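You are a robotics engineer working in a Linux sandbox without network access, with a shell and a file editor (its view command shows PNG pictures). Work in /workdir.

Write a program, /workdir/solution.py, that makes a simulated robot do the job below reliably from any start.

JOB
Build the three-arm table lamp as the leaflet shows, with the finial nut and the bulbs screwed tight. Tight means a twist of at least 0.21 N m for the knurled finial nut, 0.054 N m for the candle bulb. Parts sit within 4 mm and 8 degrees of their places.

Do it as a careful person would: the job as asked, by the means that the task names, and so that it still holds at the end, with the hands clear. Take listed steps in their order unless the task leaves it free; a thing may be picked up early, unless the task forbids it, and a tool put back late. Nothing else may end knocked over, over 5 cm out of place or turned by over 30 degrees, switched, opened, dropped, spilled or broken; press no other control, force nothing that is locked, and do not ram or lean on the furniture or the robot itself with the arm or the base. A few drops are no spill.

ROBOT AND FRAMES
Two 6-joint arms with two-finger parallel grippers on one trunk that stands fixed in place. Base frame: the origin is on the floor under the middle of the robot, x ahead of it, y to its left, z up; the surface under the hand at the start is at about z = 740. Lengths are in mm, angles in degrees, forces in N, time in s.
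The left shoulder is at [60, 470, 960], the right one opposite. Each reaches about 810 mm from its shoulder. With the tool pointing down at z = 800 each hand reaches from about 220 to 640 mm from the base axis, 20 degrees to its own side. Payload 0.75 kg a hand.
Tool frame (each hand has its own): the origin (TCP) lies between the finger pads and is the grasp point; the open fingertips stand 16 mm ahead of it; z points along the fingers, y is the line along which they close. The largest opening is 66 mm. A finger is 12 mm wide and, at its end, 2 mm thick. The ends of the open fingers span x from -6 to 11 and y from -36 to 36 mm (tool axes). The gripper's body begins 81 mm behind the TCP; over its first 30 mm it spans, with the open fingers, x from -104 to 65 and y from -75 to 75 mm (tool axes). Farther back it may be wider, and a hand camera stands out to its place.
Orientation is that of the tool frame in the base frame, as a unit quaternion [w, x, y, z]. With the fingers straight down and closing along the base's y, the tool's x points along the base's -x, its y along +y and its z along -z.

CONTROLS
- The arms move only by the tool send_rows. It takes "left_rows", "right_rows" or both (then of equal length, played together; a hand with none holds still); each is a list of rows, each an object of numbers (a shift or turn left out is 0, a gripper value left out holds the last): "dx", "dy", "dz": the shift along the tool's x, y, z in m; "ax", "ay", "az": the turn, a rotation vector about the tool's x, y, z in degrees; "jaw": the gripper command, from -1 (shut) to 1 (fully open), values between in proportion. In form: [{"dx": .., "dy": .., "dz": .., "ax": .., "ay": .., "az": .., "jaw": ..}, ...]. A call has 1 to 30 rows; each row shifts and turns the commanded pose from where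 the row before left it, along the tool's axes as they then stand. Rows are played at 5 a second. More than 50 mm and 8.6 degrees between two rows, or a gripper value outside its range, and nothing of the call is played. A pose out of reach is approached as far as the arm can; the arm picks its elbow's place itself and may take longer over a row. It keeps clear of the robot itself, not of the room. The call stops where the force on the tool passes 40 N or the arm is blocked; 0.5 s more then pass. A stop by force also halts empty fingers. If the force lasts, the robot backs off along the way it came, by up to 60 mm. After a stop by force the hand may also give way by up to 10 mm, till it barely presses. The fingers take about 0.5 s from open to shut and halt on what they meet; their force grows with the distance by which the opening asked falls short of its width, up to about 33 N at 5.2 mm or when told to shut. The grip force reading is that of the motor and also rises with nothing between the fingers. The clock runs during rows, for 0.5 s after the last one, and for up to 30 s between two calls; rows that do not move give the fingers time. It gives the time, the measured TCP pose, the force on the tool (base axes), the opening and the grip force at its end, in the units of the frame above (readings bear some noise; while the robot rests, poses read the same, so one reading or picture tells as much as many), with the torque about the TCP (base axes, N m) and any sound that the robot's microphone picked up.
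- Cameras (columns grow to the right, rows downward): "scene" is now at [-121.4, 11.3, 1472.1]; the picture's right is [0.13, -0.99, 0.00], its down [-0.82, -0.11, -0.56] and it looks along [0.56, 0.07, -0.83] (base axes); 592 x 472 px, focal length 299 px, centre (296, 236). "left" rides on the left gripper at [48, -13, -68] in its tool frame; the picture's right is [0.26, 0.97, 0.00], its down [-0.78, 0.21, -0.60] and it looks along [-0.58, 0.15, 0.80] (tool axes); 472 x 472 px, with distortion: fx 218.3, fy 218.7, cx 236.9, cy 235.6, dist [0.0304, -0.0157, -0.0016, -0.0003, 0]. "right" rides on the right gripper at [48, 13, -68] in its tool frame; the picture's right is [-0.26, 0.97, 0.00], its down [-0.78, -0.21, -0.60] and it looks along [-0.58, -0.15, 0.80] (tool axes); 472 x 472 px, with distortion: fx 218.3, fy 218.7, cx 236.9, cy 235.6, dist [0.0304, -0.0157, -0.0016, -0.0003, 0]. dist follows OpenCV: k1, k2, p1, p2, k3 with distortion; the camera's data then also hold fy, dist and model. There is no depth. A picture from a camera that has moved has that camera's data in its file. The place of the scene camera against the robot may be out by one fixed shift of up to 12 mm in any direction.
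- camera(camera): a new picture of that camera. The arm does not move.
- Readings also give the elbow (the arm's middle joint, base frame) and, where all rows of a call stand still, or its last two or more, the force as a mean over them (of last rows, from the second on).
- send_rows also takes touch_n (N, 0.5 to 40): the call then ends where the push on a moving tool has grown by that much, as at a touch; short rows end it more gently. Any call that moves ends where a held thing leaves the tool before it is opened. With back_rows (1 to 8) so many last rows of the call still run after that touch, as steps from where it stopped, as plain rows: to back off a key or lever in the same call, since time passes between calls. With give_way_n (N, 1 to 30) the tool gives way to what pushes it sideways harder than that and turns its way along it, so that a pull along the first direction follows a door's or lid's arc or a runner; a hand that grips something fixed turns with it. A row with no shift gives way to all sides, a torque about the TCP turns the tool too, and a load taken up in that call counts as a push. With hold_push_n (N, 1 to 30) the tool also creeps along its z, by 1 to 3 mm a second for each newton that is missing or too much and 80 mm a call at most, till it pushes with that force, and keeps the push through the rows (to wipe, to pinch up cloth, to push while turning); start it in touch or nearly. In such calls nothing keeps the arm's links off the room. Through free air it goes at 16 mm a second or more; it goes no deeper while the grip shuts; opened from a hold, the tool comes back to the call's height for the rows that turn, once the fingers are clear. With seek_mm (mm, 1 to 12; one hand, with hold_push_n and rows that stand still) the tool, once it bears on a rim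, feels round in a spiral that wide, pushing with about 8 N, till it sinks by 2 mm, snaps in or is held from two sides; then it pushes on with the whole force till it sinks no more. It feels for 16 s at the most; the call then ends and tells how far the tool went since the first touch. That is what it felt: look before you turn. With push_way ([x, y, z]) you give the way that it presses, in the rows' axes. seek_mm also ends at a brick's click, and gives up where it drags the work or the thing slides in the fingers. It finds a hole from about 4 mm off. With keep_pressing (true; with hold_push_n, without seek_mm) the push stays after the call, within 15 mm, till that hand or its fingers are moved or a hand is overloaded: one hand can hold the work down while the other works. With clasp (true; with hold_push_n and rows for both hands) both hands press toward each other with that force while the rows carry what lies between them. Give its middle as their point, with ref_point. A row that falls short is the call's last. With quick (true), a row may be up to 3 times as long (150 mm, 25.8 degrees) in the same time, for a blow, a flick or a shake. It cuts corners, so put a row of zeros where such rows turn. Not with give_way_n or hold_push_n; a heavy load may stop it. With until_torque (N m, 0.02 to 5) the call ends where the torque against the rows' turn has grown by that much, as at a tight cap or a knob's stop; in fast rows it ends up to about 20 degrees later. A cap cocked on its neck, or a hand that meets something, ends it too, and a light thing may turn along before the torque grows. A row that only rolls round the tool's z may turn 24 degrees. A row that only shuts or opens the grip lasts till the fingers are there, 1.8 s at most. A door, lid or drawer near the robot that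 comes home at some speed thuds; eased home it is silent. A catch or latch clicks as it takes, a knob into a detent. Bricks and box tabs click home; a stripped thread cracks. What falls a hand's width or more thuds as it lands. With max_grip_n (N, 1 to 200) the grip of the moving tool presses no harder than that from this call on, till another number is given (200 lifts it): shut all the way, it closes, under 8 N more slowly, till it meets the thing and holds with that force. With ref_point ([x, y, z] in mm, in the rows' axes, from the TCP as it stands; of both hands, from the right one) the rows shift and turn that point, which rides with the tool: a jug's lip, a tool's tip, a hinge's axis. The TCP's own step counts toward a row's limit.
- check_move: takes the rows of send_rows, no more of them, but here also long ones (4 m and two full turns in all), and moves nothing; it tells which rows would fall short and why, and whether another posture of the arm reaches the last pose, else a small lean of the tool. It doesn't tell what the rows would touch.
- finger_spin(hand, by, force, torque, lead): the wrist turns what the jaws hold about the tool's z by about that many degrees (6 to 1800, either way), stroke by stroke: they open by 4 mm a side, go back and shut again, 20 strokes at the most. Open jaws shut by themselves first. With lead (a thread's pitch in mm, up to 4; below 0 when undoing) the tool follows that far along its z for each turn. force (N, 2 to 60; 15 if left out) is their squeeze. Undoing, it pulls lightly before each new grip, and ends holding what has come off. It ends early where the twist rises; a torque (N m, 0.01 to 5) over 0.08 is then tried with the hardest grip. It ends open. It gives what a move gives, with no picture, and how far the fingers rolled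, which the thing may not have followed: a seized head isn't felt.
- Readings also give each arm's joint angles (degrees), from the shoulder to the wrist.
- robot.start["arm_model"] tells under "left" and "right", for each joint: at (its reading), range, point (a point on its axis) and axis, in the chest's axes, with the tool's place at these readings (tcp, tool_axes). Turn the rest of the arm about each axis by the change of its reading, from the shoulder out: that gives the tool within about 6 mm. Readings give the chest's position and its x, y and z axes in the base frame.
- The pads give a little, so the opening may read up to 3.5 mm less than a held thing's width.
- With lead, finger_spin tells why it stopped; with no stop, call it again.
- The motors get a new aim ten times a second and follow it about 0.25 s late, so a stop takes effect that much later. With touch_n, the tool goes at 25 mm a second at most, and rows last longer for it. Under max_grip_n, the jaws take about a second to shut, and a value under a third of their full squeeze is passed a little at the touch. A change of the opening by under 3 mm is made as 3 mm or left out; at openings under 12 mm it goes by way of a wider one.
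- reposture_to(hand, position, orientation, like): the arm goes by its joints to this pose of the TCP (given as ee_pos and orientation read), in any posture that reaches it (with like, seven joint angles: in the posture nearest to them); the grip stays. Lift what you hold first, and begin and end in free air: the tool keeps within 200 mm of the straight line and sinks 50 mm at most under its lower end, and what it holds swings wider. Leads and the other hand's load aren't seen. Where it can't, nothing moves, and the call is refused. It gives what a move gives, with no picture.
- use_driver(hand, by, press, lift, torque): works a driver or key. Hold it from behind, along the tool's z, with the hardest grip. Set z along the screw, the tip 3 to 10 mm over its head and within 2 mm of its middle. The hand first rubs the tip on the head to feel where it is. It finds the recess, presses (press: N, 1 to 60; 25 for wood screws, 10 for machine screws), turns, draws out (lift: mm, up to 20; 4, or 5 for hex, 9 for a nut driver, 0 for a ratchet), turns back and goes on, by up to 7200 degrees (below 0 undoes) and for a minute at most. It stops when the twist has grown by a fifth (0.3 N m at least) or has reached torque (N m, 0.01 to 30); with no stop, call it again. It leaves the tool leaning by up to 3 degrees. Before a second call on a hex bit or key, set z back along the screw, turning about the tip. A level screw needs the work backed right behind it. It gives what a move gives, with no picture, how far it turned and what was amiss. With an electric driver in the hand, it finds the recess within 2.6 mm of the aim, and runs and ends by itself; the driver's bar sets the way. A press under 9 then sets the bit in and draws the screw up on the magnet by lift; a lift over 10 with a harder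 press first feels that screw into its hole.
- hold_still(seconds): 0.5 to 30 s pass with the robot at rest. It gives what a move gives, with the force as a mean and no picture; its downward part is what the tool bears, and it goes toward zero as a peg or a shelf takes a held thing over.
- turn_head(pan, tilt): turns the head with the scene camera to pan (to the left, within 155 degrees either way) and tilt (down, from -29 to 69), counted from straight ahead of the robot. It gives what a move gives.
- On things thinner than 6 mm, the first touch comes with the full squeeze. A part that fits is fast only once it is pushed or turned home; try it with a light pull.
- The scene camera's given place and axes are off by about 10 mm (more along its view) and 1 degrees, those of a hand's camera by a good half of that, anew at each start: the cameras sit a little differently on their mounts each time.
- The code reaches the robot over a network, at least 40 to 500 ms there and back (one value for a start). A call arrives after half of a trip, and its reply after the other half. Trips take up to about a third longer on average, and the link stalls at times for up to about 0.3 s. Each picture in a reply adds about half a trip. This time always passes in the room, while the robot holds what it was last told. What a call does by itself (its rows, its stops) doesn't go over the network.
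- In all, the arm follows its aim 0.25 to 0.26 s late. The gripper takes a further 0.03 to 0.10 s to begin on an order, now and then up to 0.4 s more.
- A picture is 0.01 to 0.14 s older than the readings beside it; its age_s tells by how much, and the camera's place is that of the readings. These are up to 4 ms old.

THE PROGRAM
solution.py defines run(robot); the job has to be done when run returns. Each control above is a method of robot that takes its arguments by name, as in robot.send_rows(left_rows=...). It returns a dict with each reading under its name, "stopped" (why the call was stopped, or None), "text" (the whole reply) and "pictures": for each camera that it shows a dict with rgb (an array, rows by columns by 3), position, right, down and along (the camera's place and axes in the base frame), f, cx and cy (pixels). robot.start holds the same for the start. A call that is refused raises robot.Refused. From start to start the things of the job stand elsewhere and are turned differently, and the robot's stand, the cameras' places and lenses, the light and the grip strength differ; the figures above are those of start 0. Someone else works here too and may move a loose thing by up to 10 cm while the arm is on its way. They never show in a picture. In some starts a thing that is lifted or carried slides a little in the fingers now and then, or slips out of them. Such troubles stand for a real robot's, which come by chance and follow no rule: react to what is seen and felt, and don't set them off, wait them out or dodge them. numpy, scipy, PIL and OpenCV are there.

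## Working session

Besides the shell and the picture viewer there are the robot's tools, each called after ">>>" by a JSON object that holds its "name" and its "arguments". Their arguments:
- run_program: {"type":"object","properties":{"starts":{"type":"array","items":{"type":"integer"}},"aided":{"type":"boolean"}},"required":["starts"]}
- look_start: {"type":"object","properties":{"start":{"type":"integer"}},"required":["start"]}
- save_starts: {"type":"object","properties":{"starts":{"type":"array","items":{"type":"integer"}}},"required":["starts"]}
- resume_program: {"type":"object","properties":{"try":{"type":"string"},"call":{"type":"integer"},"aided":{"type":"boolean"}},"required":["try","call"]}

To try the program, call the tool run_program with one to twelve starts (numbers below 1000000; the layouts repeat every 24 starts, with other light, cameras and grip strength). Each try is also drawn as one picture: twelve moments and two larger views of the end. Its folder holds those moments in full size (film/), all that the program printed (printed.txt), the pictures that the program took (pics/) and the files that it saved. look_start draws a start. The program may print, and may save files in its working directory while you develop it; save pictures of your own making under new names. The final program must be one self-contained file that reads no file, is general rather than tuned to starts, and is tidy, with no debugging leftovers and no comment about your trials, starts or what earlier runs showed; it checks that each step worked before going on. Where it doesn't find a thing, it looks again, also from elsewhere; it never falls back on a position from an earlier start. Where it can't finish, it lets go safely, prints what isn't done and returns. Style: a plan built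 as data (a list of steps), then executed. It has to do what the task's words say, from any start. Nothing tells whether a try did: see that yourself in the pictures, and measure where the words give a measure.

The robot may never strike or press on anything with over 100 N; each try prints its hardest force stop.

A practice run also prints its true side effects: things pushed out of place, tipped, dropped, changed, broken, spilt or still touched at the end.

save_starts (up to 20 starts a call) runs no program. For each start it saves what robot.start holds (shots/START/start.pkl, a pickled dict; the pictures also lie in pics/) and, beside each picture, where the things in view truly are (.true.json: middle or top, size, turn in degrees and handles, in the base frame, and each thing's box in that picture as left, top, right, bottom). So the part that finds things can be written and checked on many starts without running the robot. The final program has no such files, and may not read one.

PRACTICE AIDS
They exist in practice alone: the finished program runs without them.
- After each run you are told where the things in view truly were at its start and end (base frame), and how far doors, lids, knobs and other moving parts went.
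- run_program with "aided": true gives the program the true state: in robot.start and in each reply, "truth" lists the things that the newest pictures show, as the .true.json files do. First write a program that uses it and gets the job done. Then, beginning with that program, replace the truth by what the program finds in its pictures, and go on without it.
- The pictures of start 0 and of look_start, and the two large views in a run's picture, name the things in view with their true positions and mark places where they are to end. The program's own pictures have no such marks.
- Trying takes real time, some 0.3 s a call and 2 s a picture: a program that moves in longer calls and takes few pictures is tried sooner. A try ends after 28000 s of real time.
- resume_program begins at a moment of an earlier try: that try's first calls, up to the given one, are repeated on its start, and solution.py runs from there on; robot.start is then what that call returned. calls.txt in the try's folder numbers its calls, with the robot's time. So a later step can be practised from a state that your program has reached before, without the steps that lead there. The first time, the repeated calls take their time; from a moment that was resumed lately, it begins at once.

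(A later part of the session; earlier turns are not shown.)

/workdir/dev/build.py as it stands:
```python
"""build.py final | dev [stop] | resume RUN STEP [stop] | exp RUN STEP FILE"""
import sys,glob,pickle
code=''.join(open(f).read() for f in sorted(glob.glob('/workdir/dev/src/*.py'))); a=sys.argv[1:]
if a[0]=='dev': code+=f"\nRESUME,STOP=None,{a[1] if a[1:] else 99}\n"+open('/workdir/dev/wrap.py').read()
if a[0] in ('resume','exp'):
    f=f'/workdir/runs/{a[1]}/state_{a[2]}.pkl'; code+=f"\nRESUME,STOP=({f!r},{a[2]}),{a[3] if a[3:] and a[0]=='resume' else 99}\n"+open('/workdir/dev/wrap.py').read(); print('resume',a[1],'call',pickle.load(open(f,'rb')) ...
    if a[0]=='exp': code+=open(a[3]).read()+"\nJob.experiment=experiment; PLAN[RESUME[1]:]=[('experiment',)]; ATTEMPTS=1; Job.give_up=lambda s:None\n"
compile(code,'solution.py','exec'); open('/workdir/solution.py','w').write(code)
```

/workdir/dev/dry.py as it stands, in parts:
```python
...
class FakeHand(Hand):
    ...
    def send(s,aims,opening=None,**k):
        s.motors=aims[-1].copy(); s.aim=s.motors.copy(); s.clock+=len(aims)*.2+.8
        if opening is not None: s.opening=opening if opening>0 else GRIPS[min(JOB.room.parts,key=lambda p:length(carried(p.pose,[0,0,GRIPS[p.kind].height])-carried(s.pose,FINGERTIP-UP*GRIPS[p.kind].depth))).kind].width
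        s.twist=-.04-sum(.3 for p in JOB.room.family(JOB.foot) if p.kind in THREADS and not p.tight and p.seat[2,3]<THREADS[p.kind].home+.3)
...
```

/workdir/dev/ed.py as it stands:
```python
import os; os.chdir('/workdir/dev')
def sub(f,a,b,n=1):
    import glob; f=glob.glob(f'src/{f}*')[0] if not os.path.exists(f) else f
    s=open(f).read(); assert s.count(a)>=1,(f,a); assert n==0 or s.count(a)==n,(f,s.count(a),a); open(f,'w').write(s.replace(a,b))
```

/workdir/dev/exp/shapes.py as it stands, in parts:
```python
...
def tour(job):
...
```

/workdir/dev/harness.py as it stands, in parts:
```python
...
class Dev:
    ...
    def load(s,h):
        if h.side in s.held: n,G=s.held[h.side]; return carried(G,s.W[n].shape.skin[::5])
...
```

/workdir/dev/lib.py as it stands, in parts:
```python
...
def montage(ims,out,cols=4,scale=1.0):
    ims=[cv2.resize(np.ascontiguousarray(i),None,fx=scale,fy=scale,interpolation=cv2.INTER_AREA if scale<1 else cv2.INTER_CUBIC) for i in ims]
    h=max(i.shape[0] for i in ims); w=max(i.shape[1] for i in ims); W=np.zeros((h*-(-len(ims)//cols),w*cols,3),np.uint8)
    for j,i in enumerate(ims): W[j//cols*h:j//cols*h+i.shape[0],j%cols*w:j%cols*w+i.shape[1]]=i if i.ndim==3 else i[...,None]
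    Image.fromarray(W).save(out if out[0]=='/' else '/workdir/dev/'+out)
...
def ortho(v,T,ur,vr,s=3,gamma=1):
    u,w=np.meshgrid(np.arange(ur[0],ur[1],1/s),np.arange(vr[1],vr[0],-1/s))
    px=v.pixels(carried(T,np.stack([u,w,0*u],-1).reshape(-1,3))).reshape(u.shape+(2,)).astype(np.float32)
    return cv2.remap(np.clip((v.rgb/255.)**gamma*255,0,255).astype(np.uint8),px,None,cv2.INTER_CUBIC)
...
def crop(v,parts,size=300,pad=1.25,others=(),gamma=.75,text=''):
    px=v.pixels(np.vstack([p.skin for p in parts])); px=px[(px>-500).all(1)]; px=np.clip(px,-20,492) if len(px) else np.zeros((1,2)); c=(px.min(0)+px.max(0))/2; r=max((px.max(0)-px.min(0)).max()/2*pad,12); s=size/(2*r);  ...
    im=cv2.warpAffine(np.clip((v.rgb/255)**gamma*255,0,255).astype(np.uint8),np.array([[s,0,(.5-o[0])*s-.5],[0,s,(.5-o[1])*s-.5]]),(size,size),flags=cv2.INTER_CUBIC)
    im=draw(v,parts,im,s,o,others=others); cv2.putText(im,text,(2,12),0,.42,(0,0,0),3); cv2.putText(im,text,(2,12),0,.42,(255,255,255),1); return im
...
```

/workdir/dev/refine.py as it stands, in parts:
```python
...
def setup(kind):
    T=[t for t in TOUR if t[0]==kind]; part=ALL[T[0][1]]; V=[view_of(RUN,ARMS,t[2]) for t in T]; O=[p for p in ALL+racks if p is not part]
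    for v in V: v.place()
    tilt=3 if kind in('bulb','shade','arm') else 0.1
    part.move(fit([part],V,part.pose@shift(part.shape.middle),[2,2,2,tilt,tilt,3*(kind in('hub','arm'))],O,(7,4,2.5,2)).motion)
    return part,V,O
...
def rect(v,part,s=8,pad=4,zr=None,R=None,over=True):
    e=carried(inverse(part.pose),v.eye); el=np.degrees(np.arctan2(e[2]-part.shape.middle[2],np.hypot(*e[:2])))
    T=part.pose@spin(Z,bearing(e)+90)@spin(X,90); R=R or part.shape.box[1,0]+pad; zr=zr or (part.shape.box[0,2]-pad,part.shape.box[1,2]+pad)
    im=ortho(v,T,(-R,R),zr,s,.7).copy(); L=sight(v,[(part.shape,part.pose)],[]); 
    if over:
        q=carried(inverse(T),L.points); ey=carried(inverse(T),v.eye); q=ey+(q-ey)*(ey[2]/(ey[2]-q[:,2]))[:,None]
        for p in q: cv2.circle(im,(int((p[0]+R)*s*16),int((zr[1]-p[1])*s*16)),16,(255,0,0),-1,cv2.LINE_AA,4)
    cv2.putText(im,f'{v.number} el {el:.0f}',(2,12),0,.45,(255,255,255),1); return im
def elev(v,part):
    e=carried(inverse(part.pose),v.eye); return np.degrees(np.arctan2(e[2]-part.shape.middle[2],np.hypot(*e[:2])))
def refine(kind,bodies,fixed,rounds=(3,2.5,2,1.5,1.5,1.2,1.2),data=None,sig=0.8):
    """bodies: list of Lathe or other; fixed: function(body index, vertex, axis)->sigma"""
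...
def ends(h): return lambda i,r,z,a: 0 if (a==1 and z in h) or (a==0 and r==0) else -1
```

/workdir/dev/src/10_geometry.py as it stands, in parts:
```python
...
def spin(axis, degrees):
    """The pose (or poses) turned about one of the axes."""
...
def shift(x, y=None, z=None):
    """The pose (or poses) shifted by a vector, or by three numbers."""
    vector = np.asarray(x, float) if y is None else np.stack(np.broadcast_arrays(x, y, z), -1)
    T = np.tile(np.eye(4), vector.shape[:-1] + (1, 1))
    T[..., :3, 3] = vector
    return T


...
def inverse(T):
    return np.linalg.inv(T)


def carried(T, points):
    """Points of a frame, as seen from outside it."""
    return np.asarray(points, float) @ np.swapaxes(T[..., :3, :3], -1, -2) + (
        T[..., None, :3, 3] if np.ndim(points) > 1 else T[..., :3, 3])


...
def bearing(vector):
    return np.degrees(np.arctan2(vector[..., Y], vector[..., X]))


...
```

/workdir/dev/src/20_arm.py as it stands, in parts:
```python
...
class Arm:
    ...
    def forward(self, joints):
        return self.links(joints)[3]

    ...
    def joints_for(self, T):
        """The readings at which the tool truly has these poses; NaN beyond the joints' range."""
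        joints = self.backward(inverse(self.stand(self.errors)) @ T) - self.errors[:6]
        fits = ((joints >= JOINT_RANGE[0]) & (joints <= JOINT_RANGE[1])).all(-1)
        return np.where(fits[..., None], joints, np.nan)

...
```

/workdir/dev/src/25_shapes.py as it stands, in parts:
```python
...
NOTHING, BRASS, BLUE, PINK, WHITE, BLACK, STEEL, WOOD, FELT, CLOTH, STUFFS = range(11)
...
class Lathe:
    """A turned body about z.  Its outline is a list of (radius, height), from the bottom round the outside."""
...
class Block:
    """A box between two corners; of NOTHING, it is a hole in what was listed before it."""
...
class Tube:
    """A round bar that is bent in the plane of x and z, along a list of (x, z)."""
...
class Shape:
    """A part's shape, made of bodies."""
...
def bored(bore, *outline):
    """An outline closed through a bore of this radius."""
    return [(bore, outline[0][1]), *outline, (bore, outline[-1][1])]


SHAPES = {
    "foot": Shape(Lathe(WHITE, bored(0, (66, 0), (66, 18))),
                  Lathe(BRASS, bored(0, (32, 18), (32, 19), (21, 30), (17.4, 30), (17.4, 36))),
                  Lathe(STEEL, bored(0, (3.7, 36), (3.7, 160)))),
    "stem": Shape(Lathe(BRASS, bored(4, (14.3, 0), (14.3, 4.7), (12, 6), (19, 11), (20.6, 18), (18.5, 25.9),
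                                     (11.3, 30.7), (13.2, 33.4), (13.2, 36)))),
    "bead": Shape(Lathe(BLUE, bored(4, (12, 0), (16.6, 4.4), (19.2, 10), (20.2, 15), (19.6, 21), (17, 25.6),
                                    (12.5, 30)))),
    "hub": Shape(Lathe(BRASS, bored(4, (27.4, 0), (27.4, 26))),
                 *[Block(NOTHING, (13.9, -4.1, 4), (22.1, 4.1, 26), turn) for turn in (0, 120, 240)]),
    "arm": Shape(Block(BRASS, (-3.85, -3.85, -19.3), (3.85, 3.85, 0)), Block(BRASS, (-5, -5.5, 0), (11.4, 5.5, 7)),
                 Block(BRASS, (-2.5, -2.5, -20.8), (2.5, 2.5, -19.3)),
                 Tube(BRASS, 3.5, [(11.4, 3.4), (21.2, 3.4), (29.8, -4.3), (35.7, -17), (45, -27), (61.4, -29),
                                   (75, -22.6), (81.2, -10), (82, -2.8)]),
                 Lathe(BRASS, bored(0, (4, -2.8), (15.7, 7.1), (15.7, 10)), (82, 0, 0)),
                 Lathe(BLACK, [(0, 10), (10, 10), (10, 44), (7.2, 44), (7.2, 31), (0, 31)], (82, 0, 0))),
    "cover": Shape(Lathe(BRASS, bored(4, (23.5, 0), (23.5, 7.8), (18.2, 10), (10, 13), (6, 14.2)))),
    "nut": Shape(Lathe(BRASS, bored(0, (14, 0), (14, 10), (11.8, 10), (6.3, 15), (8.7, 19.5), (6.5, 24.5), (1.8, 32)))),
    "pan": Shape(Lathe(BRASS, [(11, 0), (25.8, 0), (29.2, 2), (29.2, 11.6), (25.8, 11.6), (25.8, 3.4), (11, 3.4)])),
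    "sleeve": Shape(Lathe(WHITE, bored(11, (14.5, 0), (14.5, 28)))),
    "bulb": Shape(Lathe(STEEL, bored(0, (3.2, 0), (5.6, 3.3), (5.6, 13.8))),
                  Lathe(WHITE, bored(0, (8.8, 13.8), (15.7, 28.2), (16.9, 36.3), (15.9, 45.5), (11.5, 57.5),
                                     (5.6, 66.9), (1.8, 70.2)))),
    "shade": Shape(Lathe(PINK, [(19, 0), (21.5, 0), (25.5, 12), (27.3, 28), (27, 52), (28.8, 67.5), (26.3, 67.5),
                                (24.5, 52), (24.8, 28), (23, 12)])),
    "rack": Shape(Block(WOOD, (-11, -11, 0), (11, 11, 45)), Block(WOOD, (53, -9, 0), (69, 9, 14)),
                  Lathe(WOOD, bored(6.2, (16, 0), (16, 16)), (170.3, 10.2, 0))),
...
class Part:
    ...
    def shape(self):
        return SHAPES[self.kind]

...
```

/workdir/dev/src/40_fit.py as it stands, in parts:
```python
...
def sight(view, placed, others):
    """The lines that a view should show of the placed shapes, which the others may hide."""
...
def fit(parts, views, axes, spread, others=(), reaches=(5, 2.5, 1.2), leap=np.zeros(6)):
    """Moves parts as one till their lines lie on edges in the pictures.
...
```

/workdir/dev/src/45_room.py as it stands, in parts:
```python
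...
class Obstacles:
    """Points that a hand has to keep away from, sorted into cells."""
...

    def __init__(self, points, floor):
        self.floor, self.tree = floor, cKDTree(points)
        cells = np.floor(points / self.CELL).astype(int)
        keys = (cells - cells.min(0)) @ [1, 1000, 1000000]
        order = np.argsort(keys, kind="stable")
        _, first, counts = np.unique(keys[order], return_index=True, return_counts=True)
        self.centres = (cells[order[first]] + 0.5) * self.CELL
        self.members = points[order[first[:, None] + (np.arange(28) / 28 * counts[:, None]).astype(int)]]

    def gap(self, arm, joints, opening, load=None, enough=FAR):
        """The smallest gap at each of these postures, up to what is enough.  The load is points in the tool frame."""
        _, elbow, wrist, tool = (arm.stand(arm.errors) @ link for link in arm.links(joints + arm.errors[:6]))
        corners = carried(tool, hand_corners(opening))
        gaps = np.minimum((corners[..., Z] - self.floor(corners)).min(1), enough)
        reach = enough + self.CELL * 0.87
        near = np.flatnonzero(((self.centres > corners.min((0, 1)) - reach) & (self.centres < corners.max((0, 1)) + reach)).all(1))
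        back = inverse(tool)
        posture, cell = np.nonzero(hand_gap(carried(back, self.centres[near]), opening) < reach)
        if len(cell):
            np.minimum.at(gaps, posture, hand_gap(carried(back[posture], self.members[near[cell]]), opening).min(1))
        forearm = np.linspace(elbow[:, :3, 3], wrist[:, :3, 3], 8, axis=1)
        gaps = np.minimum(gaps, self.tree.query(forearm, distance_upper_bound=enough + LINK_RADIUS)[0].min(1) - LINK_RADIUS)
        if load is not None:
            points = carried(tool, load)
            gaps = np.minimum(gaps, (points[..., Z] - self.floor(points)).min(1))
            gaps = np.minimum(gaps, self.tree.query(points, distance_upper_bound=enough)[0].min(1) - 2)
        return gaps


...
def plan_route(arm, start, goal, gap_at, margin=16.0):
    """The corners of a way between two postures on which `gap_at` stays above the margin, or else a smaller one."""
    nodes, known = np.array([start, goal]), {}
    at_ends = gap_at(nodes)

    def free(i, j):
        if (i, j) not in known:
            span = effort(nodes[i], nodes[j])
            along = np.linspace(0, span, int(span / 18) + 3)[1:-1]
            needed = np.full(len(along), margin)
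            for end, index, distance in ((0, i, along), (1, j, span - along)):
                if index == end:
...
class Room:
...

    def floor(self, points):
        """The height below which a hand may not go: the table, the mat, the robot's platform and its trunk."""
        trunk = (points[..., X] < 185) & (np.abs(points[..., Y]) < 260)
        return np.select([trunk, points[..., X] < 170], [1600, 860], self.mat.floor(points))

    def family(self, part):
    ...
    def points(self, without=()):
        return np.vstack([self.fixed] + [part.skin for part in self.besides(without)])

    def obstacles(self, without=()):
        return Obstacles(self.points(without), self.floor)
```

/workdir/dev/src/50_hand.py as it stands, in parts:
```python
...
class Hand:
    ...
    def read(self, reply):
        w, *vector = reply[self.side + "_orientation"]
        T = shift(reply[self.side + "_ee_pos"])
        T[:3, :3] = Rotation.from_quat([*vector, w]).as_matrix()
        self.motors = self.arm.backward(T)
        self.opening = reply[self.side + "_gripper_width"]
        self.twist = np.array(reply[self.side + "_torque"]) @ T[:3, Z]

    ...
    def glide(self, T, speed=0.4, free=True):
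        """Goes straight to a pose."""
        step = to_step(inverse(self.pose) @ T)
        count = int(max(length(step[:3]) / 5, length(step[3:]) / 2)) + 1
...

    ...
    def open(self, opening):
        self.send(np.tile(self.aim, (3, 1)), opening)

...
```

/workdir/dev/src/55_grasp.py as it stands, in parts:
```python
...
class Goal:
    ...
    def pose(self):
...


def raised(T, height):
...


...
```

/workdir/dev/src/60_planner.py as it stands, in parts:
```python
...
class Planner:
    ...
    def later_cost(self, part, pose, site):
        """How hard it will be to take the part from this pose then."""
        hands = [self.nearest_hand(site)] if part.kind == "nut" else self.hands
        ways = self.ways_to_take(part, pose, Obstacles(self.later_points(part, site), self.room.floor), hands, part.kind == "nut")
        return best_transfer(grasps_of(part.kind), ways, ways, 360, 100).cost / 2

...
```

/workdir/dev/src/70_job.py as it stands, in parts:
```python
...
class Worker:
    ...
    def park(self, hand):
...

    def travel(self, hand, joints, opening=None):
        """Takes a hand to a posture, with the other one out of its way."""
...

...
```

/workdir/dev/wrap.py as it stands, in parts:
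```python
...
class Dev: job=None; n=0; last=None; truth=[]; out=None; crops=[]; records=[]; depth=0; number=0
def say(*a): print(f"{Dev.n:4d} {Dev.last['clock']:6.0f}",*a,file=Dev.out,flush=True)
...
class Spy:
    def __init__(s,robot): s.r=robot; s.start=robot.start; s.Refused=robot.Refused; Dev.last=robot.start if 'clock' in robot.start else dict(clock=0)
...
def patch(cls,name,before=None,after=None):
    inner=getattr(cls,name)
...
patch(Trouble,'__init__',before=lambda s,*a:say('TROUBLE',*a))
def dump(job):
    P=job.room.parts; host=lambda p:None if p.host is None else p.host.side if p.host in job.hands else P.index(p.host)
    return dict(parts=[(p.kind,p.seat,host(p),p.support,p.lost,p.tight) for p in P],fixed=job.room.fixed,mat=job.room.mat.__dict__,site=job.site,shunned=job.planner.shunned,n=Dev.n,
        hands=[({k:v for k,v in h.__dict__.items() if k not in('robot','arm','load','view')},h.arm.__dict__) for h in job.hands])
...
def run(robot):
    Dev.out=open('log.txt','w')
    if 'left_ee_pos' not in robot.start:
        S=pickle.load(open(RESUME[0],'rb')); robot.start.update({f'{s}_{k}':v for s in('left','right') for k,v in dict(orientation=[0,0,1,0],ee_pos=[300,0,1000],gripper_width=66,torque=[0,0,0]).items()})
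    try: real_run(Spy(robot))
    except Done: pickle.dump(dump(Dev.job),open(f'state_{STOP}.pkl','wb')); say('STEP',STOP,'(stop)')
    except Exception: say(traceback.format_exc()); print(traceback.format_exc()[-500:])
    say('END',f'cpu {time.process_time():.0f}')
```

View /workdir/dev/a.png

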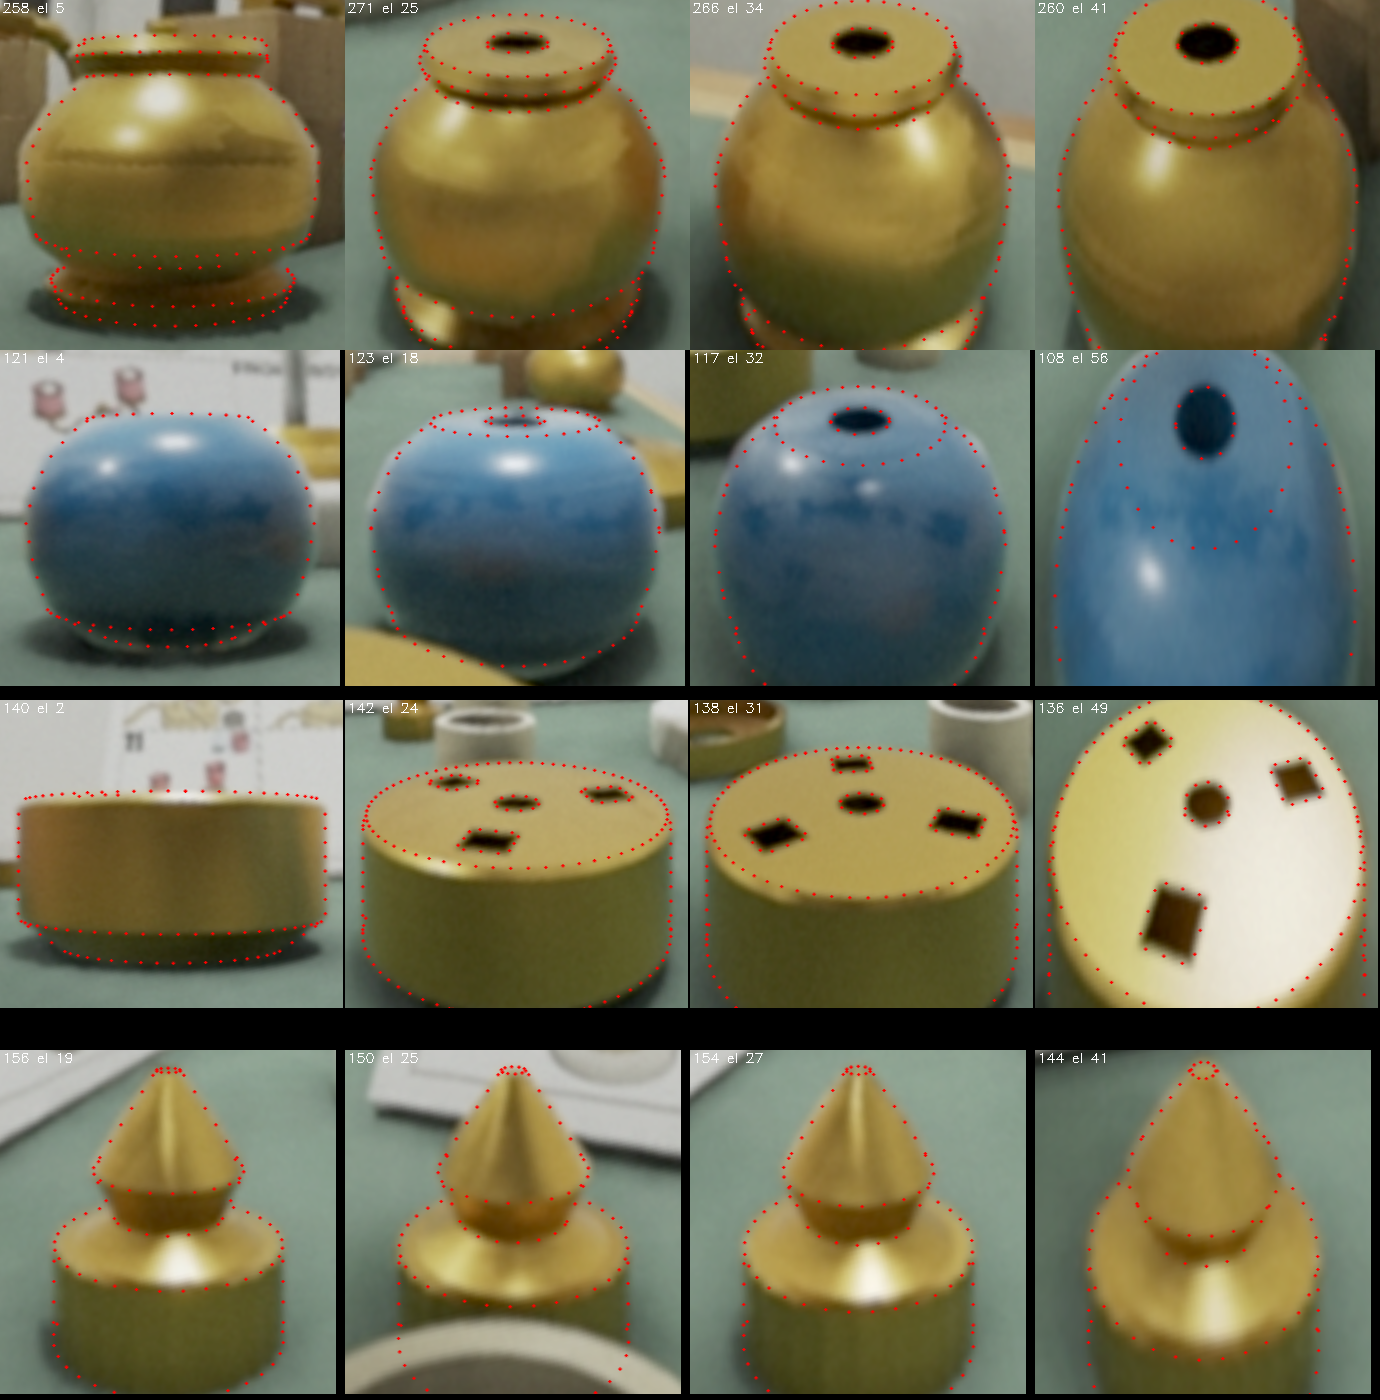

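```bash
cd /workdir/dev; export OPENBLAS_NUM_THREADS=1; python3 - <<'EOF' 2>&1 | sed 's/np.float64//g'
exec(open('refine.py').read())
ims=[]
def show(G,s,idx=(0,1,3,6),**k):
    part,V,O=G[0]; V=sorted(V,key=lambda v:abs(elev(v,part))); ims.extend(rect(V[i],part,s,**k) for i in idx)
refine('stem',[Lathe(BRASS,bored(4.2,(15.6,0),(17.5,2.7),(13.9,6.4),(18.4,9.2),(20.2,13.5),(20.7,18.6),(18.3,24.9),(12.2,31.1),(13.9,33.9),(13.1,36)))],ends((0,36)),sig=.4)
refine('hub',[Lathe(BRASS,bored(4,(20.6,0),(27.7,5.2),(27.7,24.9),(26,26))),*SHAPES['hub'].bodies[1:]],ends((0,26)),sig=.4)
show(refine('cover',[Lathe(BRASS,bored(4.1,(23.5,0),(23.5,7.8),(18,11.6),(10,13.6)))],ends((0,))),7,(0,1),zr=(-8,24))
refine('pan',[SHAPES['pan'].bodies[0]],ends((0,)),sig=.4)
refine('shade',[SHAPES['shade'].bodies[0]],ends((0,)),sig=.4)
refine('bulb',list(SHAPES['bulb'].bodies),ends((0,)),sig=.4)
G=refine('foot',[Lathe(WHITE,bored(0,(66,0),(66,16.5),(64,18))),Lathe(BRASS,bored(0,(36.3,18),(34,22.5),(22,29.5),(17.6,31),(17.4,36))),Lathe(STEEL,bored(0,(3.8,36),(3.8,159),(1.5,160.7)))],ends((0,36)))
part,V,O=G[0]; B={v.number:v for v in V}
ims+=[rect(B[n],part,4.6,R=41,zr=(8,56)) for n in (73,84)]
ims+=[crop(B[n],[part],380,1.0) for n in (70,82)]
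G=refine('arm',list(SHAPES['arm'].bodies),ends(()),sig=.5); part,V,O=G[0]
ims+=[crop(v,[part],380,1.05,O,text=str(v.number)) for v in V if v.number in(223,231,238,248,251,242)]
montage(ims,'a.png',4)
EOF
```

```text
stem z 748.78 sup [(0.45), (0.48), (0.29), (0.56), (0.52), (0.61), (0.52), (0.39), (0.44)]
    [(4.1, 0.0), (16.1, -0.0), (17.2, 2.7), (13.9, 6.7), (18.6, 8.5), (20.3, 13.4), (20.7, 18.9), (18.3, 24.9), (12.3, 31.1), (14.0, 33.9), (13.1, 36.0), (4.3, 36.0)]
hub z 748.88 sup [(0.44), (0.53), (0.51), (0.49), (0.4), (0.42), (0.48), (0.32), (0.44)]
    [(4.0, 0.0), (20.4, 0.0), (27.6, 5.4), (28.1, 25.0), (25.7, 26.0), (4.1, 26.0)]
cover z 749.37 sup [(0.42), (0.46), (0.45), (0.51), (0.46), (0.3), (0.38), (0.4), (0.46)]
    [(4.6, 0.0), (23.4, -0.0), (23.5, 7.8), (18.4, 12.4), (10.0, 13.6), (4.2, 14.0)]
pan z 749.18 sup [(0.51), (0.59), (0.6), (0.65), (0.56), (0.48), (0.38), (0.31), (0.3)]
    [(11.2, 0.0), (25.6, 0.0), (29.0, 1.3), (29.2, 11.3), (25.8, 11.3), (25.9, 3.4), (11.0, 3.2)]
shade z 739.32 sup [(0.34), (0.46), (0.46), (0.35), (0.34), (0.34), (0.4), (0.4), (0.35)]
    [(19.5, 0.0), (21.3, -0.0), (25.8, 11.9), (27.4, 28.0), (26.4, 52.2), (29.1, 67.3), (26.6, 67.4), (24.1, 52.1), (24.8, 28.0), (23.0, 12.0)]
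bulb z 771.57 sup [(0.81), (0.44), (0.8), (0.66), (0.77), (0.48), (0.66), (0.67), (0.83)]
    [(-0.0, -0.0), (2.9, -0.0), (5.8, 3.2), (6.2, 14.6), (0.0, 13.8)]
    [(-0.0, 13.8), (9.4, 14.7), (15.8, 28.3), (16.9, 36.3), (16.0, 45.5), (11.7, 57.4), (5.9, 66.8), (1.8, 70.4), (-0.0, 70.2)]
foot z 749.16 sup [(0.64), (0.78), (0.45), (0.37), (0.69), (0.36), (0.36), (0.32), (0.78), (0.53), (0.5), (0.49), (0.79), (0.49), (0.36)]
    [(-0.0, 0.0), (66.1, 0.0), (66.3, 15.9), (65.6, 17.6), (0.0, 18.0)]
    [(0.0, 18.0), (35.5, 17.6), (34.1, 24.7), (22.4, 29.9), (17.7, 32.1), (18.1, 36.0), (0.0, 36.0)]
    [(-0.0, 36.0), (3.8, 36.0), (3.9, 159.4), (1.4, 159.8), (-0.0, 160.7)]
arm z 795.72 sup [(0.57), (0.68), (0.54), (0.44), (0.36), (0.56), (0.49), (0.33), (0.42), (0.2), (0.19), (0.34), (0.11), (0.33), (0.39)]
    [(0.0, -2.8), (3.9, -3.0), (15.6, 7.6), (15.6, 10.7), (0.0, 10.0)]
    [(0.0, 10.0), (10.5, 10.7), (10.1, 44.7), (7.0, 44.9), (7.2, 31.0), (-0.0, 31.0)]
```

View /workdir/dev/a.png

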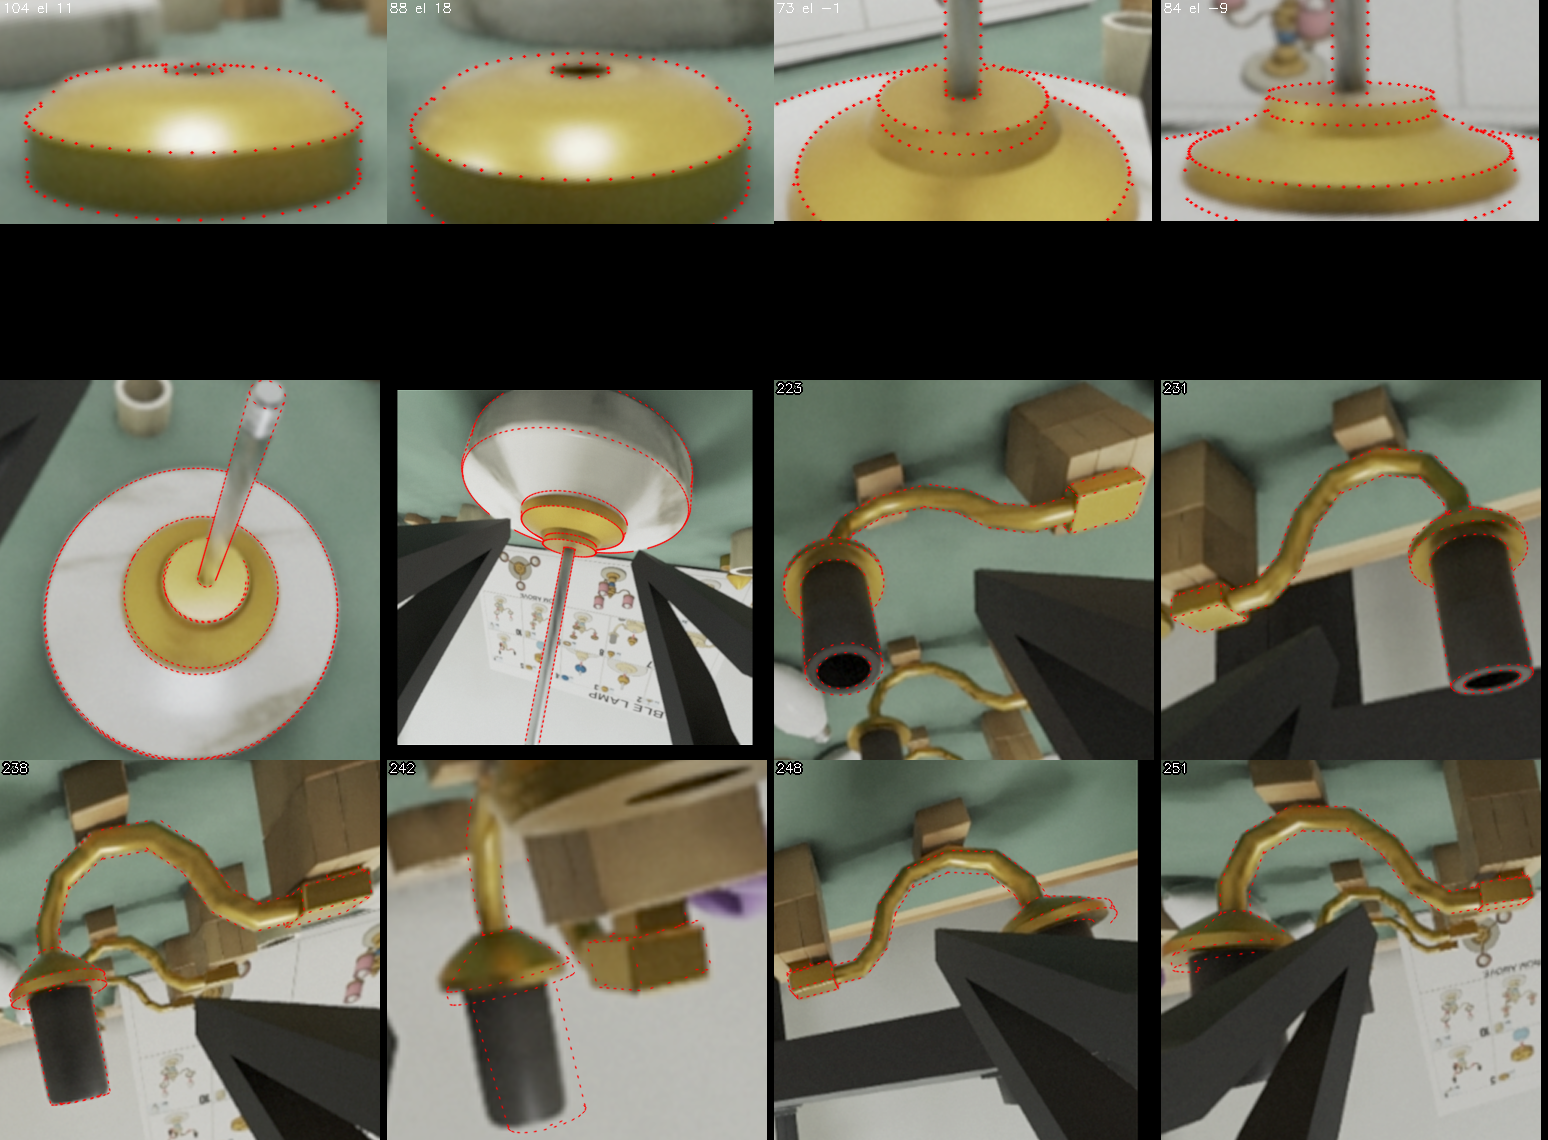

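```bash
cd /workdir/dev; export OPENBLAS_NUM_THREADS=1; python3 - <<'EOF' 2>&1 | sed 's/np.float64//g'
exec(open('refine.py').read())
refine('foot',[Lathe(WHITE,bored(0,(66,0),(66.2,16.5),(61,18.6),(36,20))),Lathe(BRASS,bored(0,(36,20),(34,24.7),(20.5,30),(17.7,36))),Lathe(STEEL,bored(0,(3.85,36),(3.85,159.2),(1.5,160)))],ends((0,36)),sig=.6)
part,V,O=setup('arm'); B={v.number:v for v in V}; ims=[]
for n in (231,238,248,251,236,223):
    v=B[n]; f=fit([part],[v],part.pose@shift(part.shape.middle),[1,1,1,1,1,1],O,(6,3,2,1.5)); P=Part('arm',f.motion@part.pose); print(n,f.step,f.support)
    T=P.pose@spin(X,90); s=6; im=ortho(v,T,(-12,106),(-38,50),s,.7).copy(); L=sight(v,[(P.shape,P.pose)],[])
    q=carried(inverse(T),L.points); ey=carried(inverse(T),v.eye); q=ey+(q-ey)*(ey[2]/(ey[2]-q[:,2]))[:,None]
    for p in q: cv2.circle(im,(int((p[0]+12)*s*16),int((50-p[1])*s*16)),16,(255,0,0),-1,cv2.LINE_AA,4)
    cv2.putText(im,f'{n} eye {carried(inverse(P.pose),v.eye).round()}',(2,12),0,.45,(255,255,255),1); ims.append(im)
montage(ims[:4],'a.png',2)
EOF
```

```text
foot z 749.26 sup [(0.65), (0.78), (0.46), (0.37), (0.7), (0.37), (0.36), (0.33), (0.78), (0.58), (0.55), (0.54), (0.78), (0.51), (0.43)]
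    [(0.0, 0.0), (66.0, 0.0), (66.2, 16.5), (62.4, 19.1), (36.0, 20.0), (0.0, 20.0)]
    [(0.0, 20.0), (35.9, 19.9), (34.0, 24.8), (20.9, 30.0), (18.1, 36.0), (-0.0, 36.0)]
    [(0.0, 36.0), (3.8, 36.0), (3.8, 159.4), (1.5, 159.8), (0.0, 160.0)]
231 [ 0.65  0.34 -0.32  0.21 -0.89 -0.25] 0.5135098225714604
238 [-2.64 -1.21  0.23 -0.08 -0.71  0.58] 0.4143059264868163
248 [-0.16 -0.2   0.7   2.32  0.51  0.12] 0.4285975109469097
251 [-2.05 -0.71  0.29  2.88  1.21 -0.18] 0.39261576720175523
236 [-1.51 -0.99 -0.52 -0.62 -0.24  0.02] 0.33307629108052705
223 [ 0.1   0.37  0.46 -0.63 -0.31  0.65] 0.646504499174387
```

View /workdir/dev/a.png

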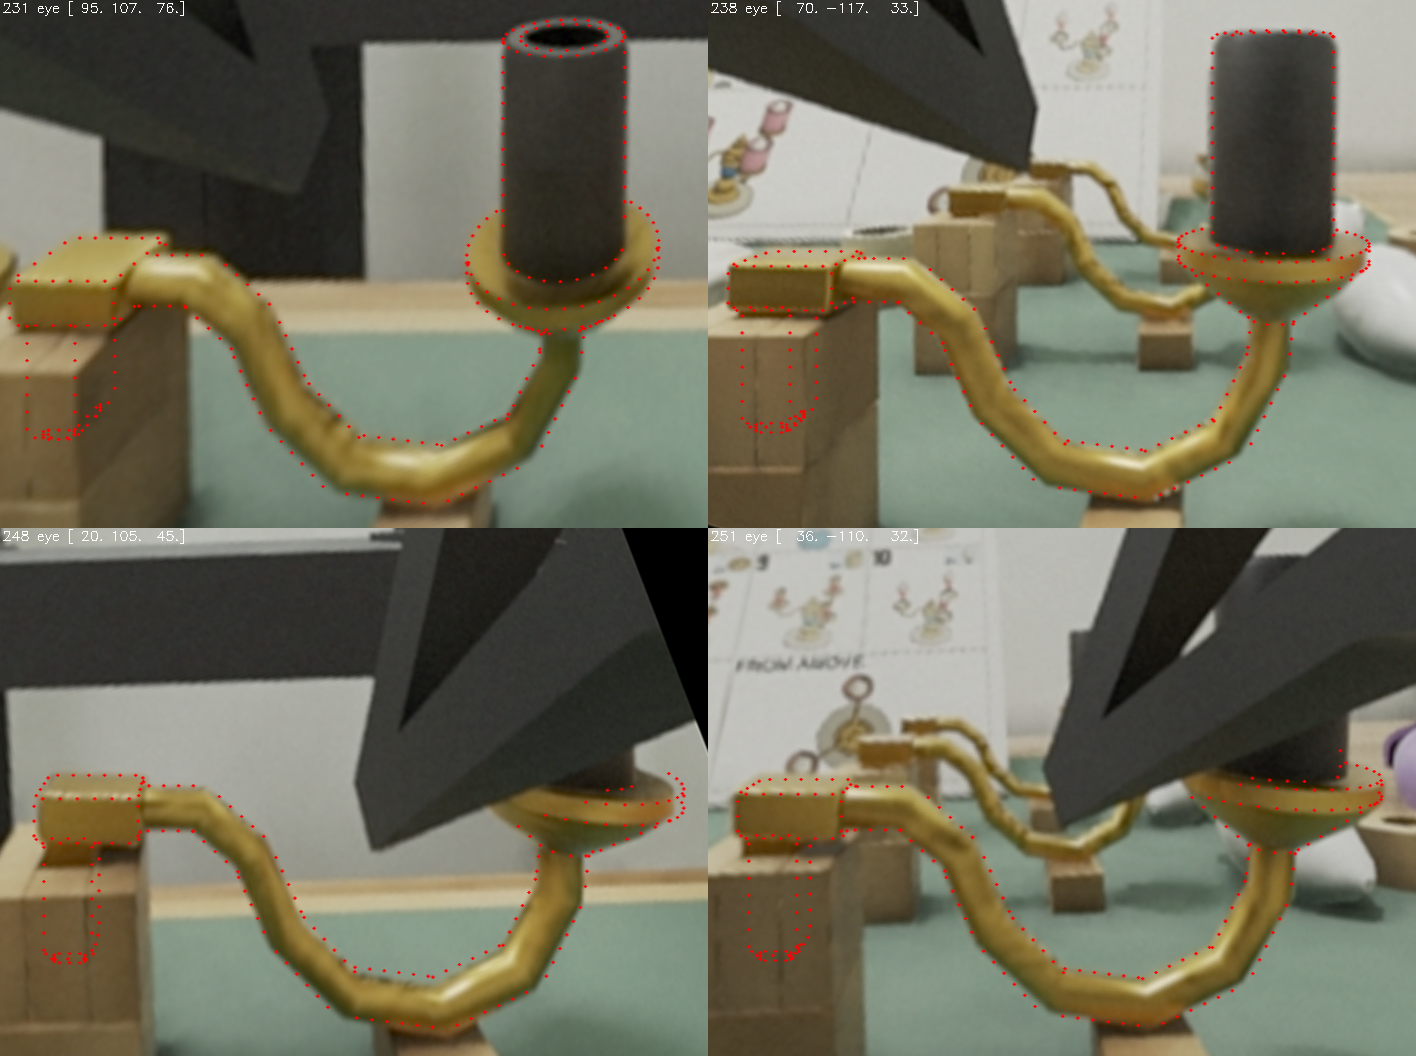

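```bash
cd /workdir/dev; export OPENBLAS_NUM_THREADS=1; python3 - <<'EOF'
exec(open('ed.py').read())
s=open('src/25_shapes.py').read(); a=s.index('SHAPES = {'); b=s.index('    "rack": Shape(')
s=s[:a]+'''SHAPES = {
    "foot": Shape(Lathe(WHITE, bored(0, (66, 0), (66.1, 16.7), (62, 19), (36, 20))),
                  Lathe(BRASS, bored(0, (36, 20), (34, 24.8), (20.9, 30), (18, 36))),
                  Lathe(STEEL, bored(0, (3.8, 36), (3.8, 159.4), (1.5, 160)))),
    "stem": Shape(Lathe(BRASS, bored(4.2, (16, 0), (17.3, 2.7), (13.9, 6.4), (18.3, 9), (20.2, 13.4), (20.7, 18.8),
                                     (18.3, 24.9), (12.3, 31.1), (14, 33.9), (13.1, 36)))),
    "bead": Shape(Lathe(BLUE, bored(4.2, (10, 0), (13, 1), (16.8, 4.6), (19.3, 9.6), (20.3, 15), (19.3, 20.4),
                                    (16.8, 25.4), (13, 29), (10, 30)))),
    "hub": Shape(Lathe(BRASS, bored(4.1, (20.5, 0), (27.7, 5.3), (27.8, 25.2), (25.7, 26))),
                 *[Block(NOTHING, (13.9, -4.1, 4), (22.1, 4.1, 26), turn) for turn in (0, 120, 240)]),
    "arm": Shape(Block(BRASS, (-3.85, -3.85, -19.3), (3.85, 3.85, 0)), Block(BRASS, (-5, -5.5, 0), (11.4, 5.5, 7)),
                 Block(BRASS, (-2.5, -2.5, -20.8), (2.5, 2.5, -19.3)),
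                 Tube(BRASS, 3.3, [(11.4, 3.4), (21.2, 3.2), (29.5, -4.5), (35.6, -17.2), (45, -27.2), (61.3, -29.3),
                                   (75, -22.8), (81.4, -10), (82, -2.8)]),
                 Lathe(BRASS, bored(0, (4, -2.9), (15.7, 7.2), (15.7, 10)), (82, 0, 0)),
                 Lathe(BLACK, [(0, 10), (10.2, 10), (10.1, 44.2), (7.1, 44.2), (7.1, 31), (0, 31)], (82, 0, 0))),
    "cover": Shape(Lathe(BRASS, bored(4.2, (23.5, 0), (23.5, 7.8), (18.4, 12.2), (10, 13.6), (5, 14)))),
    "nut": Shape(Lathe(BRASS, bored(0, (14.1, 0), (14.1, 11.5), (6.8, 14.5), (9.4, 20.3), (1.5, 32.5)))),
    "pan": Shape(Lathe(BRASS, [(11, 0), (25.6, 0), (29.1, 1.5), (29.1, 11.4), (25.8, 11.4), (25.8, 3.3), (11, 3.3)])),
    "sleeve": Shape(Lathe(WHITE, bored(11, (14.5, 0), (14.5, 28)))),
    "bulb": Shape(Lathe(STEEL, bored(0, (3, 0), (5.8, 3.2), (6, 14.4))),
                  Lathe(WHITE, bored(0, (9.2, 14.4), (15.8, 28.3), (16.9, 36.3), (16, 45.5), (11.7, 57.4), (5.9, 66.8),
                                     (1.8, 70.4)))),
    "shade": Shape(Lathe(PINK, [(19.3, 0), (21.3, 0), (25.8, 11.9), (27.4, 28), (26.5, 52.2), (29, 67.4), (26.6, 67.4),
                                (24.1, 52.2), (24.9, 28), (23.2, 11.9)])),
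'''+s[b:]
open('src/25_shapes.py','w').write(s)
sub('45','''    def floor(self, points):
        """The height below which a hand may not go: the table, the mat, the robot's platform and its trunk."""
        trunk = (points[..., X] < 185) & (np.abs(points[..., Y]) < 260)
        return np.select([trunk, points[..., X] < 170], [1600, 860], self.mat.floor(points))
''','''    def headroom(self, points):
        """How far the points are from the table, the mat, the robot's platform and its trunk."""
        x, y, z = np.moveaxis(points, -1, 0)
        return np.minimum.reduce([z - self.mat.floor(points), np.maximum(x - 170, z - 860), np.maximum(x - 185, abs(y) - 260)])
''')
sub('45','return Obstacles(self.points(without), self.floor)','return Obstacles(self.points(without), self.headroom)')
sub('45','''    def __init__(self, points, floor):
        self.floor, self.tree = floor, cKDTree(points)''','''    def __init__(self, points, headroom):
        self.headroom, self.tree = headroom, cKDTree(points)''')
sub('45','np.minimum((corners[..., Z] - self.floor(corners)).min(1), enough)','np.minimum(self.headroom(corners).min(1), enough)')
sub('45','(points[..., Z] - self.floor(points)).min(1)','self.headroom(points).min(1)')
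sub('45','at_ends = gap_at(nodes)','at_ends = np.maximum(gap_at(nodes), -3)')
sub('60','self.room.floor','self.room.headroom')
sub('wrap.py',"def dump(job):","""Dev.moves=[]
def _b(h,path,speed=1.0,free=True,opening=None): h._was=dict(side=h.side,m0=h.motors.copy(),aim0=h.aim.copy(),way0=h.way.copy(),sag0=h.sag.copy(),play=h.gear_play.copy(),target=np.array(path)[-1],speed=speed,free=free,load=h.load and h.load.kind)
def _a(r,h,*a,**k): Dev.moves.append(dict(h.__dict__.pop('_was'),m1=h.motors.copy(),aim1=h.aim.copy(),way1=h.way.copy(),n=Dev.n,F=Dev.last[h.side+'_wrist_force'],drag=h.drag))
patch(Hand,'follow',before=_b,after=_a)
def dump(job):""")
sub('wrap.py',"    say('END'","    pickle.dump(Dev.moves,open('moves.pkl','wb')); say('END'")
EOF
cat > exp/stops.py <<'EOF'
def experiment(job):
    rec=[]; rng=np.random.default_rng(1); job.park(job.hands[0]); hand=job.hands[1]
    def raw(d,rows,rest):
        a0,m0=hand.aim.copy(),hand.motors.copy(); hand.send(np.vstack([np.linspace(a0,a0+d,rows+1)[1:],np.tile(a0+d,(rest,1))])); m1=hand.motors.copy()
        rec.append(dict(place=k,mode=(rows,rest),a0=a0,m0=m0,a1=hand.aim.copy(),m1=m1,T=hand.arm.forward(m1)))
    for k,(p,lean) in enumerate([((420,-120,960),0),((520,-100,1000),30),((380,-330,930),10),((330,-90,900),20),((480,-220,950),15)]):
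        p=np.array(p,float); az=bearing(p-hand.arm.shoulder)
        T=shift(p)@spin(Z,az+rng.uniform(-25,25))@spin(Y,180-lean)
        for rows,rest in ((1,1),(3,1),(8,1),(3,6)):
            job.travel(hand,hand.arm.joints_for(raised(T,50))); hand.glide(raised(T,25))
            z=25
            for step in (10,8,4,2,2,4,8):
                d=hand.arm.joints_for(raised(T,z-step))-hand.arm.joints_for(raised(T,z)); z-=step; raw(d,rows,rest)
            pickle.dump(rec,open('stops.pkl','wb'))
EOF
python3 build.py exp 040_start0 1 exp/stops.py
python3 - <<'EOF'
exec(open('lib.py').read())
T=pickle.load(open('/workdir/runs/041_start0/tour.pkl','rb'))
for side in('left','right'):
    P=np.array([t[2][2]-t[3] for t in T if t[2][1]==side]); W=np.array([t[4] for t in T if t[2][1]==side])
    print(side,'mean',P.mean(0),'sd',P.std(0),'by way',(P*W).mean(0)); print(np.c_[P,W][:8])
EOF
```

```text
resume 040_start0 call 48
left mean [ 0.03 -0.04  0.29 -0.03 -0.2  -0.03] sd [0.04 0.12 0.22 0.23 0.2  0.25] by way [ 0.   -0.02  0.09 -0.04  0.03  0.03]
[[ 0.03 -0.01  0.16 -0.06  0.03  0.06  1.    1.   -1.   -1.   -1.   -1.  ]
 [ 0.11  0.03  0.29 -0.64  0.27  0.54  1.    1.    1.   -1.   -1.    1.  ]
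 [ 0.07 -0.02  0.15  0.1   0.12 -0.13  1.    1.    1.   -1.    1.    1.  ]
 [ 0.05  0.02  0.12  0.17  0.05 -0.15  1.    1.   -1.    1.    1.   -1.  ]
 [ 0.05 -0.28  0.67 -0.08 -0.29 -0.12 -1.    1.   -1.    1.   -1.   -1.  ]
 [ 0.02 -0.27  0.7   0.01 -0.28 -0.49 -1.    1.    1.    1.    1.   -1.  ]
 [ 0.04 -0.07  0.21 -0.15 -0.12 -0.1   1.   -1.    1.    1.   -1.   -1.  ]
 [ 0.02 -0.06  0.21 -0.02 -0.08 -0.15  1.   -1.    1.    1.   -1.   -1.  ]]
right mean [-0.11 -0.04 -0.13 -0.09 -0.02 -0.27] sd [0.09 0.11 0.17 0.32 0.22 0.35] by way [-0.03 -0.01 -0.02 -0.01 -0.   -0.13]
[[-0.16  0.01 -0.17  0.16  0.09 -0.44  1.    1.   -1.    1.   -1.    1.  ]
 [-0.14 -0.02 -0.04  0.05 -0.18 -0.46  1.    1.    1.   -1.   -1.    1.  ]
 [-0.05  0.15 -0.36 -0.1   0.39 -0.35 -1.    1.    1.   -1.   -1.    1.  ]
 [-0.04  0.1  -0.34 -0.18  0.28 -0.16  1.    1.    1.    1.   -1.   -1.  ]
 [-0.03 -0.06  0.   -0.15 -0.15 -0.32  1.    1.    1.    1.   -1.   -1.  ]
 [ 0.03  0.01 -0.31 -0.28  0.04  0.09  1.    1.   -1.    1.   -1.   -1.  ]
 [ 0.07 -0.06 -0.26 -0.51  0.15  0.32  1.   -1.    1.   -1.   -1.    1.  ]
 [-0.05 -0.14 -0.27 -1.21 -0.35  1.08  1.   -1.    1.    1.   -1.   -1.  ]]
```

>>> {"name": "resume_program", "arguments": {"try": "040_start0", "call": 48, "aided": true}}

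```text
start 0: the program ran to its end; ended at 552 s after 181 calls; force stops 0; side effects: none; picture: runs/042_start0/film.png
truly, at the start (base frame, mm): lamp foot middle [513.0, -50.0, 829.0], turned -90.0 degrees; brass stem middle [365.0, -169.0, 767.0], turned 66.0 degrees; china bead middle [400.0, 21.0, 764.0], turned -114.0 degrees; lamp hub middle [423.0, 100.0, 762.0], turned -90.0 degrees; hub cover middle [373.0, -42.0, 756.0], turned -90.0 degrees; lamp arm middle [383.0, -262.0, 800.0], turned -90.0 degrees; drip pan middle [329.0, 180.0, 755.0], turned 77.0 degrees; candle sleeve middle [541.0, 77.0, 763.0], turned 12.0 degrees; tulip shade middle [408.0, 246.0, 783.0], turned 79.0 degrees; lamp arm middle [478.0, -262.0, 800.0], turned -90.0 degrees; drip pan middle [488.0, 188.0, 755.0], turned -90.0 degrees; candle sleeve middle [488.0, 91.0, 763.0], turned 56.0 degrees; tulip shade middle [380.0, 382.0, 774.0], turned -44.0 degrees; lamp arm middle [573.0, -262.0, 800.0], turned -90.0 degrees; drip pan middle [583.0, 188.0, 755.0], turned -90.0 degrees; candle sleeve middle [543.0, -159.0, 763.0], turned -45.0 degrees
truly, at the end (base frame, mm): lamp foot middle [513.0, -50.0, 829.0], turned -90.0 degrees; brass stem middle [365.0, -169.0, 767.0], turned 66.0 degrees; china bead middle [400.0, 21.0, 764.0], turned -114.0 degrees; lamp hub middle [423.0, 100.0, 762.0], turned -90.0 degrees; hub cover middle [373.0, -42.0, 756.0], turned -90.0 degrees; lamp arm middle [383.0, -262.0, 800.0], turned -90.0 degrees; drip pan middle [329.0, 180.0, 755.0], turned 77.0 degrees; candle sleeve middle [541.0, 77.0, 763.0], turned 12.0 degrees; tulip shade middle [408.0, 246.0, 783.0], turned 79.0 degrees; lamp arm middle [478.0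, -262.0, 800.0], turned -90.0 degrees; drip pan middle [488.0, 188.0, 755.0], turned -90.0 degrees; candle sleeve middle [488.0, 91.0, 763.0], turned 56.0 degrees; tulip shade middle [380.0, 382.0, 774.0], turned -44.0 degrees; lamp arm middle [573.0, -262.0, 800.0], turned -90.0 degrees; drip pan middle [583.0, 188.0, 755.0], turned -90.0 degrees; candle sleeve middle [543.0, -159.0, 763.0], turned -45.0 degrees
The lamp is built.
```

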